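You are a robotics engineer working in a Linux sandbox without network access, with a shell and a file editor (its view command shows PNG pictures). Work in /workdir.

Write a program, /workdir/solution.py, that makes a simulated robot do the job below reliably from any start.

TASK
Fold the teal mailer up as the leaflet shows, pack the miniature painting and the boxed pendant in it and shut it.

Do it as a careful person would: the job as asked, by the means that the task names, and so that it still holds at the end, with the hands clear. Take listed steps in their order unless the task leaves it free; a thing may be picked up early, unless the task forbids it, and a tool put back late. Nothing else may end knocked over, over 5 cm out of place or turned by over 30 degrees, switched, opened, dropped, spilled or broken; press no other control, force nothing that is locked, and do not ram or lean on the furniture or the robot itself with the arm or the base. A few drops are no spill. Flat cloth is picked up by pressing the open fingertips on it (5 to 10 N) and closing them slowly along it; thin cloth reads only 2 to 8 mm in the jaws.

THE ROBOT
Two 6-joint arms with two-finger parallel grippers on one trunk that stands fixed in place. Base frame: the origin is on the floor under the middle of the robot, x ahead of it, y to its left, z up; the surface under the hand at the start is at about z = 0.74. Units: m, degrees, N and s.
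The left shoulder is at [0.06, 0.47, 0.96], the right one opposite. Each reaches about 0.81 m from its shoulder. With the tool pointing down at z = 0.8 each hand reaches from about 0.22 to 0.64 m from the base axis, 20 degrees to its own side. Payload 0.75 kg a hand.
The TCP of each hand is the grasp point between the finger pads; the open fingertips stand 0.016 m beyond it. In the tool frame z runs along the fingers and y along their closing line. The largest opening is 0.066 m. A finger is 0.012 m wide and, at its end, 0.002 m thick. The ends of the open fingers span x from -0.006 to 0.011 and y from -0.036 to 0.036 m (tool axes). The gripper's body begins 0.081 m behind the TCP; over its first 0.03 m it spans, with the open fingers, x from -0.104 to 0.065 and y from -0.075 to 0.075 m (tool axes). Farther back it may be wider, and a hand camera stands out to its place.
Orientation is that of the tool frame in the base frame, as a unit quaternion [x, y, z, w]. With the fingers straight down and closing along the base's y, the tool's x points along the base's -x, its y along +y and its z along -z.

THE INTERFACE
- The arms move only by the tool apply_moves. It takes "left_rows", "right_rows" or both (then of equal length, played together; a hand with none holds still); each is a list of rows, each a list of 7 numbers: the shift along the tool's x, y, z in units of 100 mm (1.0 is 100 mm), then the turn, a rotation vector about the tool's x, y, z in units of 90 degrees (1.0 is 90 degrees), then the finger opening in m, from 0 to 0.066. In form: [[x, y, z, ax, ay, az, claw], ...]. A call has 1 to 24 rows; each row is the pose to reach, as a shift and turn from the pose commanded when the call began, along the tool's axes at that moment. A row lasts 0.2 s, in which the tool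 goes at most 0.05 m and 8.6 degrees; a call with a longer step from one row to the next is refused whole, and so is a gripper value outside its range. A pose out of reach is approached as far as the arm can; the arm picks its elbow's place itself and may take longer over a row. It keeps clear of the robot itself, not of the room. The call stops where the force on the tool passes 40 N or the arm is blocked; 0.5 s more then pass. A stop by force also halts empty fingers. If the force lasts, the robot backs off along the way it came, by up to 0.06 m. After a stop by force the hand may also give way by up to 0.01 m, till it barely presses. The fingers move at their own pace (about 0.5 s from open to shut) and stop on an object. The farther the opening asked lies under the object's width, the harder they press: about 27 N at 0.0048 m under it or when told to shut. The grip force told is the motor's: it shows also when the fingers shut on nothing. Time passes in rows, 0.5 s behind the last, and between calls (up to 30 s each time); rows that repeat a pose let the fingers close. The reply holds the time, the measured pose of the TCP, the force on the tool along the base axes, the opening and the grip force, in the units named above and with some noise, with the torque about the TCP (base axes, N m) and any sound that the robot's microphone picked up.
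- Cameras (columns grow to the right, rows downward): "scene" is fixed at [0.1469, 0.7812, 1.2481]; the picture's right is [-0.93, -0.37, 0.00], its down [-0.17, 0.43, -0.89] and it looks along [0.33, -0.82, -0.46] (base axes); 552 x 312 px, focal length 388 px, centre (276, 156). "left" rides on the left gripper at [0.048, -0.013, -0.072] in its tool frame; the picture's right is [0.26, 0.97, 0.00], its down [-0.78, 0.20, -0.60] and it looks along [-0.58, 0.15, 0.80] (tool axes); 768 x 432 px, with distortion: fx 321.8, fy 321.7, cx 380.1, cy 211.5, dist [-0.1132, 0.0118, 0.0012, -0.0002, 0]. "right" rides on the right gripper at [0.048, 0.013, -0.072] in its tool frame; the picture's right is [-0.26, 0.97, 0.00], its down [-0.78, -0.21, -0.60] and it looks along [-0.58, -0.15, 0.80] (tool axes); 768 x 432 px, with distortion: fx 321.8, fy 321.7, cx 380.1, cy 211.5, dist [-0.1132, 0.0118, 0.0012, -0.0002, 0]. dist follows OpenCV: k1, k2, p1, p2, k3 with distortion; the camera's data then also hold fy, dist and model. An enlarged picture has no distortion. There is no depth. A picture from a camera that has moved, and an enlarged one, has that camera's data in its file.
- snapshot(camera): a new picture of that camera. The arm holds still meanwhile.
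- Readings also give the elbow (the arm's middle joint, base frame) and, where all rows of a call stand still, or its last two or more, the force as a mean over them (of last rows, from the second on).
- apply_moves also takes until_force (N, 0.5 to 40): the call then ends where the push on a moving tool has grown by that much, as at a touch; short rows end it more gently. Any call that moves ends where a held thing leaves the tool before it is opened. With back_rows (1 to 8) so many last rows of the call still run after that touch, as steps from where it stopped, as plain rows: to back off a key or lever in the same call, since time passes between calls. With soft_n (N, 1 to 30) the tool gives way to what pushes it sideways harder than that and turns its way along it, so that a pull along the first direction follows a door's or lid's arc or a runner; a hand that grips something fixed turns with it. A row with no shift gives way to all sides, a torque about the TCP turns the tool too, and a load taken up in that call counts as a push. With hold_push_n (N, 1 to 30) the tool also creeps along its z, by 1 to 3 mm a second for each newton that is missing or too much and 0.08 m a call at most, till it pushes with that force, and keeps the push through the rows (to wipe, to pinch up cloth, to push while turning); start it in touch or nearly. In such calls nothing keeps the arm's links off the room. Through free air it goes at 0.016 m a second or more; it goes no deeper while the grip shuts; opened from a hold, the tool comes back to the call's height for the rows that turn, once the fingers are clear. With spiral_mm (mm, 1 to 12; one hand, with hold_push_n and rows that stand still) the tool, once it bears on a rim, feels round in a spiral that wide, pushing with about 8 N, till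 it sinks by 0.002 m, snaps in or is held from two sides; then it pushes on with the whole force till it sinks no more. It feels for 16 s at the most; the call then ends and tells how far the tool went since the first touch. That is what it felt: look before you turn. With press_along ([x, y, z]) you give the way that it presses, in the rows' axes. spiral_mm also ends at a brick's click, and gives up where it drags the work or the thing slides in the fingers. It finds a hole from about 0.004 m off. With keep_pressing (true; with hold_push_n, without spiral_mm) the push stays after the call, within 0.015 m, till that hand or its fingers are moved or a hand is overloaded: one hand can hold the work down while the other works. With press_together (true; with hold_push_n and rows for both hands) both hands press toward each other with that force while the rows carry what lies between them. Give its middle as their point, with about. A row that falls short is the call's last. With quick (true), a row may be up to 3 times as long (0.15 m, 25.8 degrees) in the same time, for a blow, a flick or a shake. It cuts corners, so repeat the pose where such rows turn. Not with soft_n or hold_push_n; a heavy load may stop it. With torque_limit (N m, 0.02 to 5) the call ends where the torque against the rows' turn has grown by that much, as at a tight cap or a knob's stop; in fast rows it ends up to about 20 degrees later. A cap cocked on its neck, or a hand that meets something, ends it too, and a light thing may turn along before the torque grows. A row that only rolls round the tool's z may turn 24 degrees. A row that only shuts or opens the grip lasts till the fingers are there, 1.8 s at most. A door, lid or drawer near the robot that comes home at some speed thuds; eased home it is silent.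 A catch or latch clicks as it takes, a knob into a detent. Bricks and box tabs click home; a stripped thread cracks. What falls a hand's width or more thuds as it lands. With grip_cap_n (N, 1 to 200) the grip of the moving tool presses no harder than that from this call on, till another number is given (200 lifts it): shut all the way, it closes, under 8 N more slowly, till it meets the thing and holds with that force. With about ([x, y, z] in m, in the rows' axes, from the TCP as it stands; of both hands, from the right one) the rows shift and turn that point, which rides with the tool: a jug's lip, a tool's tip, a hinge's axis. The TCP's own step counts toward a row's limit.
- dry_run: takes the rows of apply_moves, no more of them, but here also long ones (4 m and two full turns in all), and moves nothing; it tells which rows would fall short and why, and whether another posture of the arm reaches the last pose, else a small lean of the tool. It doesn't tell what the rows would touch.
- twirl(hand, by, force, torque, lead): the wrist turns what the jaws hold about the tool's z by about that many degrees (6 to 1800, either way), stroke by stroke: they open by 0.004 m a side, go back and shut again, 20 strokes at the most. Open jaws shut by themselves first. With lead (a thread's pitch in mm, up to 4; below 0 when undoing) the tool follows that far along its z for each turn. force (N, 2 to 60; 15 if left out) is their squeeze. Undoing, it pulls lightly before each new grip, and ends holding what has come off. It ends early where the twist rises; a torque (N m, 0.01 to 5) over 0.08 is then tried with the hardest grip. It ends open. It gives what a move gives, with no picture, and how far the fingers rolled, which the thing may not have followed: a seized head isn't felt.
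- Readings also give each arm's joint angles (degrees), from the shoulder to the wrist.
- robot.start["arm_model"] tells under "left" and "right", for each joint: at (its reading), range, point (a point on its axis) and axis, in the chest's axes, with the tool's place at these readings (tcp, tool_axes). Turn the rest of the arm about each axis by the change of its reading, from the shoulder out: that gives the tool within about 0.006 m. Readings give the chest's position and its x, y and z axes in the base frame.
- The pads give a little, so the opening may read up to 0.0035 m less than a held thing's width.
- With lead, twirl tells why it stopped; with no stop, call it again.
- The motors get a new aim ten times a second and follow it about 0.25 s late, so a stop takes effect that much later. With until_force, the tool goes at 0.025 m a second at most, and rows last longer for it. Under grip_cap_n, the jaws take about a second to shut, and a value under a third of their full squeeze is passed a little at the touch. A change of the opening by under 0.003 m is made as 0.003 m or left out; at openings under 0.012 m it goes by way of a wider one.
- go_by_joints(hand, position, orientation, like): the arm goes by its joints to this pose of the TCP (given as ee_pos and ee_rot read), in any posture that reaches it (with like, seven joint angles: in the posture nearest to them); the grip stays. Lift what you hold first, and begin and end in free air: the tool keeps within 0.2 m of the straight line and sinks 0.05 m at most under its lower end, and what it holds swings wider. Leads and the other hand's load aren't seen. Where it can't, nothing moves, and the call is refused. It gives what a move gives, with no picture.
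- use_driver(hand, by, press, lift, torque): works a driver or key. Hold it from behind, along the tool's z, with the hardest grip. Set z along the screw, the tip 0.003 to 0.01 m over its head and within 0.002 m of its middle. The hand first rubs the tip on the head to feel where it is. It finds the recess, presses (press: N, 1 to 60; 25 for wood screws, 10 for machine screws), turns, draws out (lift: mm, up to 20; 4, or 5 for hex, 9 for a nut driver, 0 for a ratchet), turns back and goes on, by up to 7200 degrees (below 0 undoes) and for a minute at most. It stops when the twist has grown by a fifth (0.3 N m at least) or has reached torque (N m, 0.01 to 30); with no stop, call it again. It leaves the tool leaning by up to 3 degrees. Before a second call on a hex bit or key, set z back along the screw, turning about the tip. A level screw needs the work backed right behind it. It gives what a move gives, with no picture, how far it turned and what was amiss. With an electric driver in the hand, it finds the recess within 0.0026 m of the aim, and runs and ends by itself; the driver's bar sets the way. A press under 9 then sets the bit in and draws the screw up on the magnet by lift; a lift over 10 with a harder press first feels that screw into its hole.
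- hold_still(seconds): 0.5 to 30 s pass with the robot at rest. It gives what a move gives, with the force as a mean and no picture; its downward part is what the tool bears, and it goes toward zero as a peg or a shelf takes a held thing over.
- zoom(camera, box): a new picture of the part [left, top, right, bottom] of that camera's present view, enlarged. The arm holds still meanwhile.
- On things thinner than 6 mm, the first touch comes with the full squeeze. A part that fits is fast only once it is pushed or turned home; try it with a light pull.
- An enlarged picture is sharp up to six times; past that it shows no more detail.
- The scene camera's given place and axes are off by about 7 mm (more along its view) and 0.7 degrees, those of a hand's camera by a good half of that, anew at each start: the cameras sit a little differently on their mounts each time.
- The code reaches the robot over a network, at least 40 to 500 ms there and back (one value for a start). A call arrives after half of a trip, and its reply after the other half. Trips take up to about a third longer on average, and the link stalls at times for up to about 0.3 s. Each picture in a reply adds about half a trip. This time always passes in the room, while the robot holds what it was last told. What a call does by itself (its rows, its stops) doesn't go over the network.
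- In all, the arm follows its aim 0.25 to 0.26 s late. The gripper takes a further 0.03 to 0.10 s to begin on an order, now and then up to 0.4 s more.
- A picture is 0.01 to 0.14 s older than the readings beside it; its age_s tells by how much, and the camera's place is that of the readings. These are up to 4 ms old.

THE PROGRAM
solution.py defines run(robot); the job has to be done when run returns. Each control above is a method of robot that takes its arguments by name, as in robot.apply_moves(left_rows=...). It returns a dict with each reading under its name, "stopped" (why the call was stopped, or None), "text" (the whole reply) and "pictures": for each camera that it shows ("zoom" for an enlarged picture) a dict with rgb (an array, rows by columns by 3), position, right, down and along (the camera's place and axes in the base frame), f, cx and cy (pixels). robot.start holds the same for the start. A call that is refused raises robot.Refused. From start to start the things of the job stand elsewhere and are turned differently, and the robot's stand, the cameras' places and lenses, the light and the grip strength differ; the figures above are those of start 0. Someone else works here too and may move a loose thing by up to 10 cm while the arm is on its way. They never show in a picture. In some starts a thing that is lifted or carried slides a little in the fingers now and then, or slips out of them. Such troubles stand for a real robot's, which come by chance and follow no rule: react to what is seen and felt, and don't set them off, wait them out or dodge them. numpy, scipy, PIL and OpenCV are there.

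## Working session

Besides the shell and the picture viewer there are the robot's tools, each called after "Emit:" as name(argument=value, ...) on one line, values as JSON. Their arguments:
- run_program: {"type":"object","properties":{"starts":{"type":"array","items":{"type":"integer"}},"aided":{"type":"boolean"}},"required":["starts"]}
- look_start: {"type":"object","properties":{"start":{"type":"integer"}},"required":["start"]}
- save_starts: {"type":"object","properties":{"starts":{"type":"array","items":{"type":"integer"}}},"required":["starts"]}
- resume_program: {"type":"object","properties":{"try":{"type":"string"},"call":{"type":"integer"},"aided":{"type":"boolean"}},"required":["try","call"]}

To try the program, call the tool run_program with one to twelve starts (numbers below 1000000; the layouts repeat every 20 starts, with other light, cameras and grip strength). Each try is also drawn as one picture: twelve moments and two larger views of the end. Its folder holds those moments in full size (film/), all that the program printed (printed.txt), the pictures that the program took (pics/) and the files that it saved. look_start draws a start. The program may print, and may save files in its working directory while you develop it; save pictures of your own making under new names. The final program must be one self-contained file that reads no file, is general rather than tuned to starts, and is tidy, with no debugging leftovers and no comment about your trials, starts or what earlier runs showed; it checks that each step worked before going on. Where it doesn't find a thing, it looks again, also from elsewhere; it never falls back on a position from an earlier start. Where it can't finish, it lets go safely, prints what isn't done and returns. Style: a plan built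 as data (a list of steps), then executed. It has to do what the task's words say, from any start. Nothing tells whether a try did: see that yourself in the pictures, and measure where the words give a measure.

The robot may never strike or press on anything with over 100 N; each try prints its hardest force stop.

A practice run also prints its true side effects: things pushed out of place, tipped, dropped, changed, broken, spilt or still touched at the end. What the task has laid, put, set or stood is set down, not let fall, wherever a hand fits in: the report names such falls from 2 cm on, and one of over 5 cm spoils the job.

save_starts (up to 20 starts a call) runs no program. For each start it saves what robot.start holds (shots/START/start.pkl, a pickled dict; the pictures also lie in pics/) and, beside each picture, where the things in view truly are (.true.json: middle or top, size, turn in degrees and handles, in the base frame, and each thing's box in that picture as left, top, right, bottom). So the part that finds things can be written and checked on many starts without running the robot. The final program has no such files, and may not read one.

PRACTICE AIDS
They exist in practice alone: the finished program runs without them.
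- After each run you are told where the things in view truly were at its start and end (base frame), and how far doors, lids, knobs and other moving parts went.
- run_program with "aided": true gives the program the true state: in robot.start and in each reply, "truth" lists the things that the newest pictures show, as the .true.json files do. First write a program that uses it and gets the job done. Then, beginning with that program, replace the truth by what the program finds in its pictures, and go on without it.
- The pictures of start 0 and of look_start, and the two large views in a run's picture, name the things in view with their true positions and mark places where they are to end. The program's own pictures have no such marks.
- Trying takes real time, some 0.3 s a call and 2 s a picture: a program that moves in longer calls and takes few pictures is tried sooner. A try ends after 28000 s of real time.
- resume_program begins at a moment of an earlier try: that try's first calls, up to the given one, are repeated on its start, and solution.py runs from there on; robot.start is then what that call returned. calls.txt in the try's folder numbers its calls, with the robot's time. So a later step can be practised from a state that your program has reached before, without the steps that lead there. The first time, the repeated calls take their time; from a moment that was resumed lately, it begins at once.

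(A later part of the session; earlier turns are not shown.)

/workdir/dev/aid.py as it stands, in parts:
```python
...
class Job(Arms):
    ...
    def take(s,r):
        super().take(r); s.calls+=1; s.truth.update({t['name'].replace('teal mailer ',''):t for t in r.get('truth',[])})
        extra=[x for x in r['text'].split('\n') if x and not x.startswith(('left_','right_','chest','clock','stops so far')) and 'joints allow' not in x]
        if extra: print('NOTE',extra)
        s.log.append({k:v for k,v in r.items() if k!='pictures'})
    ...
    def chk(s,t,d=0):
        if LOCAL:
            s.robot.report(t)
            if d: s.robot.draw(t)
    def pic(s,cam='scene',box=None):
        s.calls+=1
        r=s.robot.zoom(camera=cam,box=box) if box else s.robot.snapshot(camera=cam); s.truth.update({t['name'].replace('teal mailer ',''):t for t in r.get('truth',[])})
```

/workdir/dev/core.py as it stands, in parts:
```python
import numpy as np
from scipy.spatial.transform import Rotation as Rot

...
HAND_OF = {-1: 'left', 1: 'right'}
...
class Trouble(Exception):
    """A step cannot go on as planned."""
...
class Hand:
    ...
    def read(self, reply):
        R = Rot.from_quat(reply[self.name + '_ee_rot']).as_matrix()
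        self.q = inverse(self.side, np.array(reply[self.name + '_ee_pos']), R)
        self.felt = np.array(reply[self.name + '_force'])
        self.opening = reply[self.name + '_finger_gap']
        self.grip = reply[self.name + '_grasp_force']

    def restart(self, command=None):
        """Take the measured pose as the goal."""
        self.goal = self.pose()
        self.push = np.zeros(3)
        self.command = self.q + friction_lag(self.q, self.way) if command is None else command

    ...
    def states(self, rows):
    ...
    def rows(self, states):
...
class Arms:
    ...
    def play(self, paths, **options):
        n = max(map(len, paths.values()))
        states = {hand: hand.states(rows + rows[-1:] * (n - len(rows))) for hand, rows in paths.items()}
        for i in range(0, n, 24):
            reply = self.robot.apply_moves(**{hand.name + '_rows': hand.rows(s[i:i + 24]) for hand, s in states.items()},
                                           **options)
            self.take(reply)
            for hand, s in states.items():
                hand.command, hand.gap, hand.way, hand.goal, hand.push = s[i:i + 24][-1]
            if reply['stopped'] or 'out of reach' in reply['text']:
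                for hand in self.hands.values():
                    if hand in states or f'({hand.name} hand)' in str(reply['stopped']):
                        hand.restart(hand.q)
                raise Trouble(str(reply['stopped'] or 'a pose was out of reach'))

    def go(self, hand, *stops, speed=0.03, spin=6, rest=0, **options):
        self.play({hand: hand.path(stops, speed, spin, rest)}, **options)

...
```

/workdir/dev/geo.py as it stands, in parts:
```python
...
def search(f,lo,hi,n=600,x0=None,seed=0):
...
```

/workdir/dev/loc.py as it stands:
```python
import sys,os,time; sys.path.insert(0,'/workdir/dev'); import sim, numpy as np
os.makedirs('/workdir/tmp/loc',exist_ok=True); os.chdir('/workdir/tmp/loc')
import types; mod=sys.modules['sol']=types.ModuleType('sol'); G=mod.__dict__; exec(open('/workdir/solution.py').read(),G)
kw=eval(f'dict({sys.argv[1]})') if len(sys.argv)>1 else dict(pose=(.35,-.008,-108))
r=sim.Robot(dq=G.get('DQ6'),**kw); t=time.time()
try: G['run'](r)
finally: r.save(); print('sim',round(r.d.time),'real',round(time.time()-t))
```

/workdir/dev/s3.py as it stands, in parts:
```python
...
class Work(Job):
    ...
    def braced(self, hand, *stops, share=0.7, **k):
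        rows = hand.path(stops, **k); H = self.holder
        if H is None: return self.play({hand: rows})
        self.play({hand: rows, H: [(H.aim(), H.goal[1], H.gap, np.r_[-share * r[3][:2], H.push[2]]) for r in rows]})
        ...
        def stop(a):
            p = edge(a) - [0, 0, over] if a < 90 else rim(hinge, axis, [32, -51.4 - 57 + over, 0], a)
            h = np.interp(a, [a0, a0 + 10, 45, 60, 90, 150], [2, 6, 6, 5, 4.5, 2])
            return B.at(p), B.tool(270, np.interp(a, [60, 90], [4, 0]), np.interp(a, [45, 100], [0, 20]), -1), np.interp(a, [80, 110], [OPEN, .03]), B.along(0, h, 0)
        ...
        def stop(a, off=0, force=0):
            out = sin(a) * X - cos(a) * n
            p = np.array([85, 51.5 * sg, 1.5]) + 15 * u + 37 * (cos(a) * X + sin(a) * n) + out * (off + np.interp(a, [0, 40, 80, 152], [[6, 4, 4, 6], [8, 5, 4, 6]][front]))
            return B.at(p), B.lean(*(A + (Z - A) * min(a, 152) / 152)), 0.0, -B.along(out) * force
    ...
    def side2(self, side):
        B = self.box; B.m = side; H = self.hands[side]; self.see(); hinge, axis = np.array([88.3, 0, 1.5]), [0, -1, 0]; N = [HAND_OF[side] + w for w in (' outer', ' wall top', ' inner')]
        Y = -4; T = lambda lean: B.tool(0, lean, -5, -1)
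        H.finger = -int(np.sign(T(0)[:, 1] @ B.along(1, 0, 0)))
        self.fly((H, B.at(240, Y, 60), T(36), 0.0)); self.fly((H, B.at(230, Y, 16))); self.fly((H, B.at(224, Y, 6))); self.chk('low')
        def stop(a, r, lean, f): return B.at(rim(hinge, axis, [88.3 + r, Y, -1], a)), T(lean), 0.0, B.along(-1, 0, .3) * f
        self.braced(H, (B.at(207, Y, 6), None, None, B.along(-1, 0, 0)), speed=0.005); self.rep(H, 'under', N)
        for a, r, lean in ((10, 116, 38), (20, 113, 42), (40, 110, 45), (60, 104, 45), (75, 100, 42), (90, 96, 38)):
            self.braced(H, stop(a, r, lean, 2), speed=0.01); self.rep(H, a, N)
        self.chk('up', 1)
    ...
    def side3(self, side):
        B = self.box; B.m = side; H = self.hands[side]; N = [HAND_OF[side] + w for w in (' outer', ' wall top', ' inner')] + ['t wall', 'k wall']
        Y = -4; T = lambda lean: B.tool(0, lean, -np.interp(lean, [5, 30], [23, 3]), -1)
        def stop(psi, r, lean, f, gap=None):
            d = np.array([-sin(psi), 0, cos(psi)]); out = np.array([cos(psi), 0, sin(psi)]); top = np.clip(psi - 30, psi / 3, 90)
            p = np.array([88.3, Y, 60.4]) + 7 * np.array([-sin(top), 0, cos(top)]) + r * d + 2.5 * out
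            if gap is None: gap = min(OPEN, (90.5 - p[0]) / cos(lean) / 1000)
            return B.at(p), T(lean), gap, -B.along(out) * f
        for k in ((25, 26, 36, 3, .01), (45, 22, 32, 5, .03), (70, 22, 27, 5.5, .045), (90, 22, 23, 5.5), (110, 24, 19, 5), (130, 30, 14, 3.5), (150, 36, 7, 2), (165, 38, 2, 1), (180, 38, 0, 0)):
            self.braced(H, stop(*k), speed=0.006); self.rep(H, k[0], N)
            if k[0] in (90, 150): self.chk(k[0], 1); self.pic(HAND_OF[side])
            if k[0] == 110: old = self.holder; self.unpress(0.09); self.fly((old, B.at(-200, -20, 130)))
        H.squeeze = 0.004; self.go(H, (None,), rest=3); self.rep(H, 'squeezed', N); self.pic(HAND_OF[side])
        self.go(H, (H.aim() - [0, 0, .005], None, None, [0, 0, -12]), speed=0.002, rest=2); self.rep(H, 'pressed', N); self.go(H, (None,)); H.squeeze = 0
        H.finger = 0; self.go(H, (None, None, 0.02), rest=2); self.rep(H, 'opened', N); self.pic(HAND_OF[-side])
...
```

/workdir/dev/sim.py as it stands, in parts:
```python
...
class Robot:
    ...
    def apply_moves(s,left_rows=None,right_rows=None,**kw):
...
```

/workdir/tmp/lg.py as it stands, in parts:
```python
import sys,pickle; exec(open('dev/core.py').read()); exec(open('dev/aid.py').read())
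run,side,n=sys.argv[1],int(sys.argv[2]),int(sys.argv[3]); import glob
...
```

View /workdir/tmp/a.png

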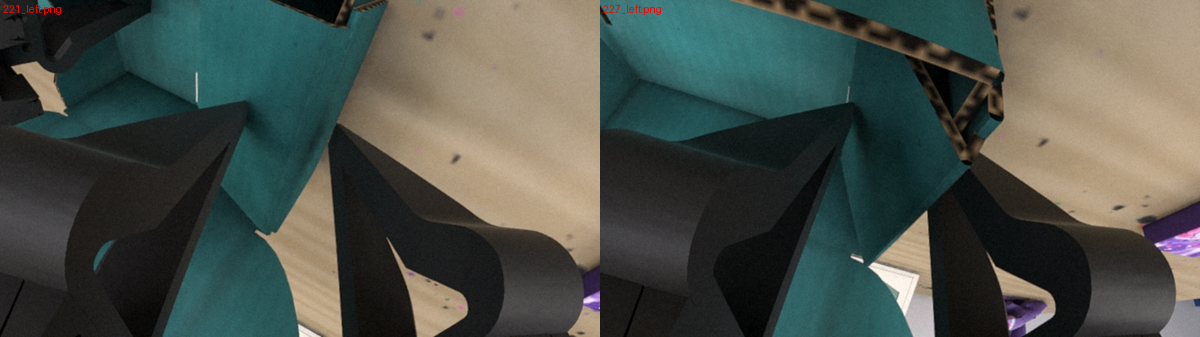

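```bash
cd /workdir
python3 - <<'E'
s=open('dev/core.py').read()
a=s.index("        for i in range(0, n, 24):"); b=s.index("    def go(")
s=s[:a]+'''        i = 0
        while i < n:
            reply = self.robot.apply_moves(**{hand.name + '_rows': hand.rows(s[i:i + 24]) for hand, s in states.items()},
                                           **options)
            self.take(reply)
            why = str(reply['stopped'] or '')
            i = min(n, i + (int(re.search(r'row (\\d+)', why)[1]) if 'left the tool' in why else 24))
            for hand, s in states.items():
                hand.command, hand.gap, hand.way, hand.goal, hand.push = s[i - 1]
                if why:
                    hand.command = hand.q
            if why and 'left the tool' not in why or 'out of reach' in reply['text']:
                for hand in self.hands.values():
                    if hand in states or f'({hand.name} hand)' in why:
                        hand.restart(hand.q)
                raise Trouble(why or 'a pose was out of reach')
            i -= bool(why) and i == n and stops < 3
            stops += bool(why)

'''+s[b:]
s=s.replace("        i = 0\n","        i = stops = 0\n").replace("import numpy as np\n","import re\n\nimport numpy as np\n")
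open('dev/core.py','w').write(s)
s=open('dev/s3.py').read()
s=s.replace("(60, 104, 45), (75, 100, 42), (90, 96, 38))","(60, 104, 45), (75, 92, 42), (88, 80, 38))")
a=s.index("        for k in ((25, 26"); b=s.index("            self.braced(H, stop(*k)")
s=s[:a]+"        for k in ((35, 12, 36, 5, .012), (50, 10, 33, 8, .018), (70, 10, 28, 9, .024), (90, 11, 24, 9), (105, 13, 21, 8), (118, 17, 18, 6), (135, 27, 12, 3.5), (150, 35, 7, 2), (165, 38, 2, 1), (180, 38, 0, 0)):\n"+s[b:]
s=s.replace("if k[0] == 110:","if k[0] == 135:").replace("if k[0] in (90, 150): self.chk(k[0], 1); self.pic(HAND_OF[side])","if k[0] in (90, 150): self.chk(k[0], 1)")
open('dev/s3.py','w').write(s)
E
cat dev/core.py dev/aid.py dev/s3.py > solution.py; SOFT=.7 FROM=13 PRE="w.hold(-1)" python3 dev/loc.py "pose=(.36,0,-91),angles={'front wall':84,'back wall':82,'ear':91}" 2>&1 | cut -c1-200 | tail -19
```

```text
    up touch ['r:base', 'l:left inner wall'] near ['right cam|right lid wing 19', 'right cam|lid 19'] 
== step 15 done, call 29, t 38 [361.   1.] y-91 t0 bw=81 fw=84 lbe=91 lfe=91 liw=22 low=84 lwt=4 rbe=91 rfe=91
   35 aim [82. -4. 79.] err [-3.  -1.3  1.9] g 12 push [-4.1 -0.  -2.9] felt [2. 0. 4.] [361.   1.] y-91 t0 bw=81 fw=84 liw=27 low=91 lwt=8
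   50 aim [80. -4. 75.] err [-4.1 -1.7  2.7] g 18 push [-5.1 -0.  -6.1] felt [2. 1. 7.] [360.   1.] y-91 t0 bw=81 fw=84 liw=34 low=91 lwt=13
   70 aim [75. -4. 72.] err [-3.8 -1.6  1.8] g 24 push [-3.1 -0.  -8.5] felt [0. 1. 9.] [360.   1.] y-91 t0 bw=81 fw=84 liw=35 low=91 lwt=30
   90 aim [71. -4. 66.] err [-1.3 -1.6  0.6] g 22 push [-0. -0. -9.] felt [ 0. -1. 11.] [361.   1.] y-91 t0 bw=81 fw=84 liw=33 low=90 lwt=52
    90 touch ['r:base', 'l:left inner wall', 'l:left outer wall'] near ['right cam|right lid wing 19', 'right cam|lid 19'] 
   105 aim [68. -4. 61.] err [ 3.3 -1.5 -4.3] g 24 push [ 2.1  0.  -7.7] felt [-0. -1.  6.] [361.   1.] y-91 t0 bw=82 fw=84 liw=29 low=88 lwt=88
   118 aim [65. -4. 55.] err [ 3.   0.4 -2.1] g 27 push [ 2.8 -0.  -5.3] felt [-1. -1.  6.] [361.   1.] y-91 t0 bw=82 fw=84 liw=32 low=88 lwt=92
   135 aim [60. -4. 43.] err [0.8 2.3 1.3] g 31 push [ 2.5 -0.  -2.5] felt [-1. -0.  5.] [361.   1.] y-91 t0 bw=83 fw=85 liw=39 low=88 lwt=93
   150 aim [62. -4. 31.] err [1.4 3.1 1.6] g 29 push [ 1.7  0.  -1. ] felt [-0. -0.  4.] [361.   2.] y-91 t0 bw=83 fw=85 liw=54 low=89 lwt=93
    150 touch ['r:base', 'l:left outer wall', 'l:left inner wall'] near ['left d405|tuck flap 9', 'left rail|right rail 12', 'left d405|lid 14', 'right cam|right lid wing 17', 'right cam|lid 17'] 
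   165 aim [69. -4. 24.] err [-0.7  2.6  2.3] g 22 push [ 1.   0.  -0.3] felt [-1.  1.  3.] [361.   1.] y-91 t0 bw=83 fw=85 liw=68 low=89 lwt=93
   180 aim [79. -4. 22.] err [-1.6  1.1  1.4] g 12 push [0. 0. 0.] felt [-1.  0.  2.] [360.  -0.] y-91 t0 bw=83 fw=85 liw=88 low=89 lwt=89
   squeezed aim [79. -4. 22.] err [-0.9  0.1 -0.5] g 9 push [0. 0. 0.] felt [ 0. -0.  0.] [359.  -0.] y-91 t1 bw=84 fw=85 liw=89 low=89 lwt=91
   pressed aim [79. -4. 17.] err [ 0.9 -3.  -9.7] g 9 push [  0.   0. -12.] felt [-0. -1.  2.] [357.   0.] y-91 t0 bw=84 fw=85 liw=90 low=90 lwt=91
   opened aim [85. -4. 17.] err [ 0.9 -2.5 -9.6] g 20 push [0. 0. 0.] felt [-0. -0. -0.] [356.   5.] y-91 t0 bw=84 fw=85 liw=86 low=89 lwt=86
== step 16 done, call 47, t 55 [356.   5.] y-91 t0 bw=84 fw=85 lbe=89 lfe=89 liw=86 low=89 lwt=86 rbe=91 rfe=91
sim 55 real 5
```

Emit:
resume_program(try="035_start6", call=163, aided=true)

```text
start 6: the program ran to its end; ended at 371 s after 29 calls; force stops 0; side effects: none; picture: runs/037_start6/film.png
truly, at the start (base frame, m): teal mailer middle [0.35, -0.008, 0.741], turned -108.0 degrees; miniature painting middle [0.365, 0.304, 0.748], turned -84.0 degrees; teal mailer inside top [0.354, -0.009, 0.743], turned -108.0 degrees; boxed pendant middle [0.338, -0.267, 0.749], turned -91.0 degrees; teal mailer right wall top middle [0.303, -0.152, 0.741], turned to -0.0 degrees (shut 90.0, open 0.0); teal mailer right outer wall middle [0.314, -0.12, 0.741], turned to -0.0 degrees (shut 90.0, open 0.0); teal mailer right inner wall middle [0.293, -0.182, 0.741], turned to -0.0 degrees (shut 90.0, open 0.0); teal mailer right back ear middle [0.392, -0.135, 0.741], turned to 0.0 degrees (shut 90.0, open 0.0); teal mailer right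 front ear middle [0.241, -0.085, 0.741], turned to -0.0 degrees (shut 90.0, open 0.0); teal mailer right lid wing middle [0.472, -0.152, 0.741], turned to 0.0 degrees (shut 90.0, open 0.0); teal mailer back wall middle [0.428, -0.034, 0.741], turned to -0.0 degrees (shut 90.0, open 0.0); teal mailer left front ear middle [0.308, 0.119, 0.741], turned to -0.0 degrees (shut 90.0, open 0.0); teal mailer front wall middle [0.274, 0.017, 0.741], turned to 0.0 degrees (shut 90.0, open 0.0); teal mailer left wall top middle [0.398, 0.135, 0.741], turned to -0.0 degrees (shut 90.0, open 0.0); teal mailer left inner wall middle [0.408, 0.165, 0.741], turned to -0.0 degrees (shut 90.0, open 0.0); teal mailer left outer wall middle [0.387, 0.104, 0.741], turned to -0.0 degrees (shut 90.0, open 0.0)
truly, at the end (base frame, m): teal mailer middle [0.363, 0.001, 0.741], turned -91.0 degrees; miniature painting middle [0.365, 0.304, 0.748], turned -84.0 degrees; teal mailer inside top [0.367, 0.001, 0.743], turned -91.0 degrees; boxed pendant middle [0.338, -0.267, 0.749], turned -91.0 degrees; teal mailer left inner wall middle [0.364, 0.082, 0.774], turned to 105.1 degrees (shut 90.0, open 0.0); teal mailer left outer wall middle [0.364, 0.089, 0.771], turned to 89.7 degrees (shut 90.0, open 0.0); teal mailer left front ear middle [0.332, 0.086, 0.772], turned to 89.4 degrees (shut 90.0, open 0.0); teal mailer left wall top middle [0.364, 0.086, 0.802], turned to 73.9 degrees (shut 90.0, open 0.0); teal mailer left back ear middle [0.397, 0.085, 0.772], turned to 89.4 degrees (shut 90.0, open 0.0); teal mailer front wall middle [0.308, 0.002, 0.77], turned to 83.4 degrees (shut 90.0, open 0.0); teal mailer left lid wing middle [0.43, 0.098, 0.85], turned to 0.1 degrees (shut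 90.0, open 0.0); teal mailer back wall middle [0.418, 0.0, 0.771], turned to 82.0 degrees (shut 90.0, open 0.0); teal mailer lid middle [0.429, -0.001, 0.849], turned to 0.7 degrees (shut 90.0, open 0.0); teal mailer right lid wing middle [0.426, -0.099, 0.85], turned to 1.2 degrees (shut 90.0, open 0.0); teal mailer right inner wall middle [0.359, -0.182, 0.742], turned to -0.1 degrees (shut 90.0, open 0.0); teal mailer right wall top middle [0.36, -0.15, 0.742], turned to 0.3 degrees (shut 90.0, open 0.0)
truly, parts that move: teal mailer right wall top turns from 90 (shut) to 0 (open) degrees: -0 at the start, -0 to 0.4 on the way, 0.3 at the end; teal mailer right outer wall turns from 90 (shut) to 0 (open) degrees: -0 at the start, -0 to 0.2 on the way, 0.1 at the end; teal mailer right inner wall turns from 90 (shut) to 0 (open) degrees: -0 at the start, -0.1 to -0 on the way, -0.1 at the end; teal mailer right back ear turns from 90 (shut) to 0 (open) degrees: 0 at the start, 0 to 90.7 on the way, 90.7 at the end; teal mailer right front ear turns from 90 (shut) to 0 (open) degrees: -0 at the start, -0 to 92.6 on the way, 89.9 at the end; teal mailer right lid wing turns from 90 (shut) to 0 (open) degrees: 0 at the start, 0 to 1.3 on the way, 1.2 at the end; teal mailer back wall turns from 90 (shut) to 0 (open) degrees: -0 at the start, -0 to 83.3 on the way, 82 at the end; teal mailer left front ear turns from 90 (shut) to 0 (open) degrees: -0 at the start, -0 to 97 on the way, 89.4 at the end
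91 t0 liw=39 low=35 lwt=14
   75 aim [115.  -4.  90.] err [-0.3 -1.  -1.2] g 0 push [-2.   0.   0.6] felt [ 6. -5.  3.] [360.   2.] y-91 t0 liw=28 low=64 lwt=8
   88 aim [94. -4. 81.] err [-1.1 -1.4 -0.3] g 0 push [-2.   0.   0.6] felt [ 5. -5.  3.] [360.   2.] y-91 t0 liw=23 low=82 lwt=5
== step 15 done, call 173, t 348 [360.   2.] y-91 t0 bw=82 fw=84 lbe=91 lfe=94 liw=23 low=82 lwt=5 rbe=91 rfe=92
   35 aim [82. -4. 79.] err [-2.1 -2.6 -1. ] g 12 push [-4.1  0.  -2.9] felt [ 7. -5.  5.] [360.   2.] y-91 t0 bw=82 fw=84 liw=27 low=91 lwt=9
   50 aim [80. -4. 75.] err [-3.8 -2.7 -0.2] g 19 push [-5.1 -0.  -6.1] felt [ 4. -4.  8.] [360.   2.] y-91 t0 bw=82 fw=84 liw=37 low=91 lwt=14
   70 aim [75. -4. 72.] err [-2.5 -2.8 -2.7] g 22 push [-3.1  0.  -8.5] felt [ 4. -1.  8.] [360.   2.] y-91 t0 bw=81 fw=84 liw=41 low=88 lwt=43
   90 aim [71. -4. 66.] err [ 1.4 -3.  -7.4] g 22 push [-0.  0. -9.] felt [ 6. -6.  8.] [360.   2.] y-91 t0 bw=82 fw=84 liw=37 low=87 lwt=76
   105 aim [68. -4. 61.] err [-0.3 -3.  -3.5] g 22 push [ 2.1 -0.  -7.7] felt [ 4. -6. 12.] [360.   2.] y-91 t0 bw=83 fw=84 liw=41 low=91 lwt=74
   118 aim [65. -4. 55.] err [ 3.9  0.1 -5. ] g 27 push [ 2.8 -0.  -5.3] felt [ 3. -3.  5.] [360.   2.] y-91 t0 bw=83 fw=84 liw=52 low=88 lwt=83
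   135 aim [60. -4. 43.] err [ 4.7  1.3 -2.9] g 30 push [ 2.5 -0.  -2.5] felt [ 6. -4.  5.] [360.   2.] y-91 t0 bw=83 fw=84 liw=56 low=88 lwt=89
   150 aim [62. -4. 31.] err [ 4.8  2.2 -2.6] g 28 push [ 1.7 -0.  -1. ] felt [ 5. -3.  3.] [361.   6.] y-91 t0 bw=83 fw=83 liw=62 low=89 lwt=90
   165 aim [69. -4. 24.] err [1.4 2.2 1.8] g 20 push [ 1.  -0.  -0.3] felt [ 8. -4.  7.] [361.   3.] y-91 t0 bw=83 fw=83 liw=74 low=89 lwt=90
NOTE ['stopped in row 2 (left hand): the held thing left the tool; the commanded pose is now the measured one']
   180 aim [79. -4. 22.] err [ 1.1  0.9 -0.3] g 11 push [0. 0. 0.] felt [ 3. -1.  0.] [361.   4.] y-91 t0 bw=82 fw=83 liw=109 low=90 lwt=70
   squeezed aim [79. -4. 22.] err [ 1.   0.9 -0.2] g 8 push [0. 0. 0.] felt [ 1. -0.  0.] [361.   3.] y-91 t0 bw=82 fw=83 liw=110 low=90 lwt=70
   pressed aim [79. -4. 17.] err [-0.9  1.7  4.1] g 8 push [  0.   0. -12.] felt [ 8. -5. 18.] [362.   1.] y-91 t0 bw=82 fw=83 liw=107 low=90 lwt=73
   opened aim [85. -4. 17.] err [-3.   1.1  3.5] g 20 push [0. 0. 0.] felt [ 3. -1.  3.] [363.   1.] y-91 t0 bw=82 fw=83 liw=105 low=90 lwt=74
== step 16 done, call 192, t 371 [363.   1.] y-91 t0 bw=82 fw=83 lbe=89 lfe=89 liw=105 low=90 lwt=74 rbe=91 rfe=90
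```

```bash
cd /workdir; ls; ls dev tmp runs | head -150
```

```text
dev
pics
runs
shots
solution.py
start0
state.pkl
tmp
dev:
aid.py
core.py
e1.py
e10.py
e11.py
e12.py
e13.py
e14.py
e15.py
e16.py
e17.py
e18.py
e19.py
e2.py
e20.py
e21.py
e22.py
e23.py
e24.py
e3.py
e4.py
e5.py
e6.py
e7.py
e8.py
e9.py
geo.py
h6.py
lib0.py
lib1.py
lib2.py
loc.py
s1.py
s1b.py
s2.py
s3.py
sim.py
st.sh
vis.py

runs:
002_start10
003_start6
004_start6
005_start6
006_start6
007_start6
008_start6
009_start6
010_start6
011_start6
012_start6
013_start6
014_start6
015_start6
016_start6
017_start6
018_start6
019_start6
020_start6
021_start6
022_start6
023_start6
024_start6
025_start6
026_start6
027_start6
028_start6
029_start6
030_start6
031_start6
032_start6
033_start6
034_start6
035_start6
036_start6
037_start6

tmp:
a.png
b.png
fits.pkl
fits2.pkl
g1.py
g2.py
g3.py
g4.py
id_left.pkl
k1.py
k2.py
k3.py
lag.py
lag2.py
lag3.py
lay.py
lg.py
loc
m_scene0.png
m_scene1.png
mont.py
mont2.py
ori.py
r1.py
r2.py
r3.py
s.png
sl.py
st.py
st2.py
st3.py
top.py
```

```bash
cd /workdir; cat dev/core.py; cat dev/aid.py
```

```text
import re

import numpy as np
from scipy.spatial.transform import Rotation as Rot

TABLE = 0.74
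SIDE = {'left': -1, 'right': 1}
HAND_OF = {-1: 'left', 1: 'right'}
UPPER, FORE, WRIST, KINK = 0.30585, 0.3, 0.19973, np.radians(11.226)
TIP = np.array([0.0025, 0, 0.016])
STIFFNESS = np.array([70, 280, 350, 50, 100, 20.0])
OPEN = 0.066


class Trouble(Exception):
    """A step cannot go on as planned."""


def turn(axis, deg):
    axis = np.array(axis, float)
    return Rot.from_rotvec(axis / np.linalg.norm(axis) * np.radians(deg)).as_matrix()


def rot_z(a):
    c, s = np.cos(a), np.sin(a)
    return np.array([[c, -s, 0], [s, c, 0], [0, 0, 1.0]])


def rot_y(a):
    c, s = np.cos(a), np.sin(a)
    return np.array([[c, 0, s], [0, 1.0, 0], [-s, 0, c]])


def yawed(deg):
    return rot_z(np.radians(deg))


def heading(deg):
    return yawed(deg)[:, 0]


def cos(deg):
    return np.cos(np.radians(deg))


def sin(deg):
    return np.sin(np.radians(deg))


def shoulder(side):
    return np.array([0.06, -0.47 * side, 0.96])


def chain(side, q):
    """TCP place and axes, and a point and direction for each joint's axis."""
    s, A = shoulder(side), rot_z(q[0])
    elbow = s + A @ rot_y(q[1] + KINK)[:, 2] * UPPER
    B = A @ rot_y(q[1] + q[2])
    wrist = elbow + B[:, 2] * FORE
    C = B @ rot_z(q[3])
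    R = C @ rot_y(q[4]) @ rot_z(q[5])
    return (wrist + R[:, 2] * WRIST, R, np.array([s, s, elbow, wrist, wrist, wrist]),
            np.array([A[:, 2], A[:, 1], A[:, 1], B[:, 2], C[:, 1], R[:, 2]]))


def forward(side, q):
    return chain(side, q)[:2]


def inverse(side, p, R):
    w = p - R[:, 2] * WRIST - shoulder(side)
    c = (w @ w - UPPER ** 2 - FORE ** 2) / (2 * UPPER * FORE)
    if c > 0.995:
        raise Trouble(f'the {HAND_OF[side]} hand cannot reach {p.round(3)}')
    bend = np.arccos(c)
    q0 = np.arctan2(w[1], w[0])
    q1 = np.arctan2(np.hypot(w[0], w[1]), w[2]) - np.arctan2(FORE * np.sin(bend), UPPER + FORE * c) - KINK
    M = (rot_z(q0) @ rot_y(q1 + bend + KINK)).T @ R
    return np.array([q0, q1, bend + KINK, np.arctan2(M[1, 2], M[0, 2]),
                     np.arccos(np.clip(M[2, 2], -1, 1)), np.arctan2(M[2, 1], -M[2, 0])])


def friction_lag(q, way):
    """How far each joint trails its command, by the way (-1 to 1) it last moved."""
    load = 0.7 * np.sin(q[1] + KINK) + 0.3 * np.sin(q[1] + q[2])
    rising = np.array([.2, np.interp(load, [.4, .65, .8, .9], [.45, .3, .12, -.25]),
                       np.interp(load, [.4, .65, .85], [.4, .5, 1]), .25, .25, .3])
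    falling = np.array([-.2, np.interp(load, [.37, .62, .71, .85], [-.52, -1.05, -1.4, -2]),
                        np.interp(load, [.4, .65, .8, .9], [-.5, -.35, -.15, .15]), -.25, -.3, -.3])
    return np.radians((rising + falling) / 2 + (rising - falling) / 2 * way)


class Hand:
    """One soft arm. Goals are true fingertip poses; commands allow for joint offsets, friction and load."""

    def __init__(self, side):
        self.side, self.name = side, HAND_OF[side]
        self.offsets = np.zeros(6)
        self.way = np.zeros(6)
        self.finger = 0         # the fingertip that goals refer to: -1 or 1 along tool y, 0 for their middle
        self.squeeze = 0.0      # how far the asked opening lies under the expected one
        self.gap = OPEN

    def read(self, reply):
        R = Rot.from_quat(reply[self.name + '_ee_rot']).as_matrix()
        self.q = inverse(self.side, np.array(reply[self.name + '_ee_pos']), R)
        self.felt = np.array(reply[self.name + '_force'])
        self.opening = reply[self.name + '_finger_gap']
        self.grip = reply[self.name + '_grasp_force']

    def restart(self, command=None):
        """Take the measured pose as the goal."""
        self.goal = self.pose()
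        self.push = np.zeros(3)
        self.command = self.q + friction_lag(self.q, self.way) if command is None else command

    def pose(self):
        return forward(self.side, self.q + self.offsets)

    def lever(self, gap=None):
        return TIP + [0, self.finger * (self.gap if gap is None else gap) / 2, 0]

    def tip(self):
        p, R = self.pose()
        return p + R @ self.lever()

    def aim(self):
        p, R = self.goal
        return p + R @ self.lever()

    def jacobian(self, q):
        p, R, points, axes = chain(self.side, q)
        return np.cross(axes, p + R @ self.lever() - points)

    def missing_push(self):
        """The further force that would bring the fingertip to its goal."""
        J = self.jacobian(self.q)
        return np.linalg.solve(J.T @ (J / STIFFNESS[:, None]), self.aim() - self.tip())

    def path(self, stops, speed=0.03, spin=6, rest=0):
        """Rows (tip, axes, gap, push) through stops given alike; None keeps a value, but drops a push."""
        last, rows = (self.aim(), self.goal[1], self.gap, self.push), []
        for stop in stops:
            p0, R0, gap0, push0 = last
            p, R, gap, push = (list(stop) + [None] * 3)[:4]
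            last = p, R, gap, push = (p0 if p is None else np.array(p, float), R0 if R is None else R,
                                      gap0 if gap is None else gap, np.zeros(3) if push is None else np.array(push, float))
            rotation = Rot.from_matrix(R0.T @ R).as_rotvec()
            n = max(1, int(np.ceil(max(np.linalg.norm(p - p0) / speed, np.degrees(np.linalg.norm(rotation)) / spin,
                                       np.linalg.norm((push - push0) * [1, 1, .25]) / 1.3))))
            rows += [(p0 + (p - p0) * t, R0 @ Rot.from_rotvec(rotation * t).as_matrix(), gap0 + (gap - gap0) * t,
                      push0 + (push - push0) * t) for t in np.arange(1, n + 1) / n]
        return rows + rows[-1:] * rest

    def swing(self, p=None, R=None, gap=None):
        """Like path, through free air, turning the way that the joints allow."""
        p0 = self.aim()
        p, R, gap = p0 if p is None else p, self.goal[1] if R is None else R, self.gap if gap is None else gap
        qa, qb = inverse(self.side, *self.goal), inverse(self.side, p - R @ self.lever(gap), R)
        n = 1 + int(max(np.degrees(np.abs(qb - qa)[[0, 3, 4, 5]]).max() / 6, np.linalg.norm(p - p0) / 0.03))
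        return self.path([(p0 + (p - p0) * t, forward(self.side, qa + (qb - qa) * t)[1], self.gap + (gap - self.gap) * t)
                          for t in np.arange(1, n + 1) / n], 0.035, 7)

    def states(self, rows):
        out, way = [], self.way
        before = inverse(self.side, *self.goal) - self.offsets
        for p, R, gap, push in rows:
            goal = (p - R @ self.lever(gap), R)
            q = inverse(self.side, *goal) - self.offsets
            way, before = np.clip(way + np.degrees(q - before) / 0.15, -1, 1), q
            out.append((q + friction_lag(q, way) + self.jacobian(q) @ push / STIFFNESS, gap, way, goal, push))
        return out

    def rows(self, states):
        origin, axes = forward(self.side, self.command)
        out = []
        for command, gap, *_ in states:
            p, R = forward(self.side, command)
            out.append([*map(float, axes.T @ (p - origin) * 10),
                        *map(float, Rot.from_matrix(axes.T @ R).as_rotvec() / (np.pi / 2)),
                        float(np.clip(gap - self.squeeze, 0, OPEN))])
        return out


class Arms:
    """Plays fingertip paths on one hand or both."""

    def __init__(self, robot):
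        self.robot = robot
        self.hands = {side: Hand(side) for side in HAND_OF}
        self.take(robot.start if 'left_ee_pos' in robot.start else robot.hold_still(seconds=0.5))
        for hand in self.hands.values():
            hand.restart(hand.q)

    def take(self, reply):
        self.reply = reply
        for hand in self.hands.values():
            hand.read(reply)

    def play(self, paths, **options):
        n = max(map(len, paths.values()))
        states = {hand: hand.states(rows + rows[-1:] * (n - len(rows))) for hand, rows in paths.items()}
        i = stops = 0
        while i < n:
            reply = self.robot.apply_moves(**{hand.name + '_rows': hand.rows(s[i:i + 24]) for hand, s in states.items()},
                                           **options)
            self.take(reply)
            why = str(reply['stopped'] or '')
            i = min(n, i + (int(re.search(r'row (\d+)', why)[1]) if 'left the tool' in why else 24))
            for hand, s in states.items():
                hand.command, hand.gap, hand.way, hand.goal, hand.push = s[i - 1]
                if why:
                    hand.command = hand.q
            if why and 'left the tool' not in why or 'out of reach' in reply['text']:
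                for hand in self.hands.values():
                    if hand in states or f'({hand.name} hand)' in why:
                        hand.restart(hand.q)
                raise Trouble(why or 'a pose was out of reach')
            i -= bool(why) and i == n and stops < 3
            stops += bool(why)

    def go(self, hand, *stops, speed=0.03, spin=6, rest=0, **options):
        self.play({hand: hand.path(stops, speed, spin, rest)}, **options)

    def fly(self, *moves):
        """Each move is (hand, tip, axes, gap), through free air; what the hand trails by is then allowed for."""
        self.play({hand: hand.swing(*target) for hand, *target in moves})
        for hand, *_ in moves:
            hand.command = hand.command + 0.7 * (hand.q + friction_lag(hand.q, hand.way) - hand.command)

import pickle, os
np.set_printoptions(suppress=True, precision=4, linewidth=200)
DQ6={'left':np.radians([1.27,0.25,-0.45,-2.35,1.64,1.58]),'right':np.radians([1.89,0.75,-0.62,-4.5,-0.49,0.68])}
LOCAL=__name__=='sol'
class Box:
    m=1
    def __init__(s): s.centre=np.array([.35,0,TABLE]); s.yaw=-90; s.angle={}
    @property
    def axes(s): return yawed(s.yaw)*[s.m,1,1]
    def at(s,*p): return s.centre+s.along(*p)/1000
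    def along(s,*v): return s.axes@np.array(v if len(v)==3 else v[0],float)
    def local(s,p): return s.axes.T@(p-s.centre)*1000
    def tool(s,az,back=0,aside=0,cam=1):
        """closing line along az; body leans `back` toward az and `aside` toward az+90; small camera toward az+90*cam"""
        x=np.array([0,cam,0.]); z=np.array([0,0,-1.])
        return s.axes@yawed(az)@turn([0,1,0],back)@turn([1,0,0],-aside)@np.c_[x,np.cross(z,x)*s.m,z]
    def lean(s,az,by,cam): return s.axes@turn(heading(az+90),by)@yawed(cam)@np.diag([1,-s.m,-1.])
class Job(Arms):
    def __init__(s,robot):
        s.log=[]; s.calls=-1; s.box=Box(); s.truth={}; super().__init__(robot); s.holder=None; s.done=0
        for h in s.hands.values(): h.offsets=DQ6[h.name]; h.restart(h.q)
        if s.reply['clock']>1 and not LOCAL:
            S=pickle.load(open('/workdir/state.pkl','rb')); [s.hands[k].__dict__.update(v) for k,v in S['hands'].items()]; s.box.__dict__.update(S['box']); s.holder=s.hands.get(S['holder']); s.done=S['done']; s.calls=S['calls']-1; s.truth=S['truth']; s.take(s.reply)
        s.see()
    def take(s,r):
        super().take(r); s.calls+=1; s.truth.update({t['name'].replace('teal mailer ',''):t for t in r.get('truth',[])})
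        extra=[x for x in r['text'].split('\n') if x and not x.startswith(('left_','right_','chest','clock','stops so far')) and 'joints allow' not in x]
        if extra: print('NOTE',extra)
        s.log.append({k:v for k,v in r.items() if k!='pictures'})
    def mark(s,done):
        s.done=done; pickle.dump(dict(hands={k:h.__dict__ for k,h in s.hands.items()},box=s.box.__dict__,holder=s.holder and s.holder.side,done=done,calls=s.calls,truth=s.truth),open(f'state{done}.pkl','wb')); pickle.dump(s.log,open('log.pkl','wb')); print(f'== step {done} done, call {s.calls}, t {s.reply["clock"]:.0f}',s.angles())
    def see(s):
        m=s.truth['teal mailer']; s.box.centre=np.array([*m['centre'][:2],TABLE]); s.box.yaw=m['yaw']; s.box.angle={n:t['now'] for n,t in s.truth.items() if 'now' in t}
    def now(s,n): return s.truth[n]['now']
    def angles(s,only=None):
        T=s.truth; m=T['teal mailer']
        return f"{np.round(np.array(m['centre'][:2])*1000)} y{m.get('yaw'):.0f} t{m.get('tilt')} "+' '.join(f"{''.join(w[0] for w in n.split())}={t['now']:.0f}" for n,t in sorted(T.items()) if 'now' in t and abs(t['now'])>1.5 and (only is None or any(o in n for o in only)))
    def rep(s,h,tag='',only=None):
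        B=s.box; print('  ',tag,'aim',B.local(h.aim()).round(),'err',(B.local(h.tip())-B.local(h.aim())).round(1),'g',round(h.opening*1000),'push',(B.axes.T@h.push).round(1),'felt',(B.axes.T@h.felt).round(),s.angles(only))
    def chk(s,t,d=0):
        if LOCAL:
            s.robot.report(t)
            if d: s.robot.draw(t)
    def pic(s,cam='scene',box=None):
        s.calls+=1
        r=s.robot.zoom(camera=cam,box=box) if box else s.robot.snapshot(camera=cam); s.truth.update({t['name'].replace('teal mailer ',''):t for t in r.get('truth',[])})
```

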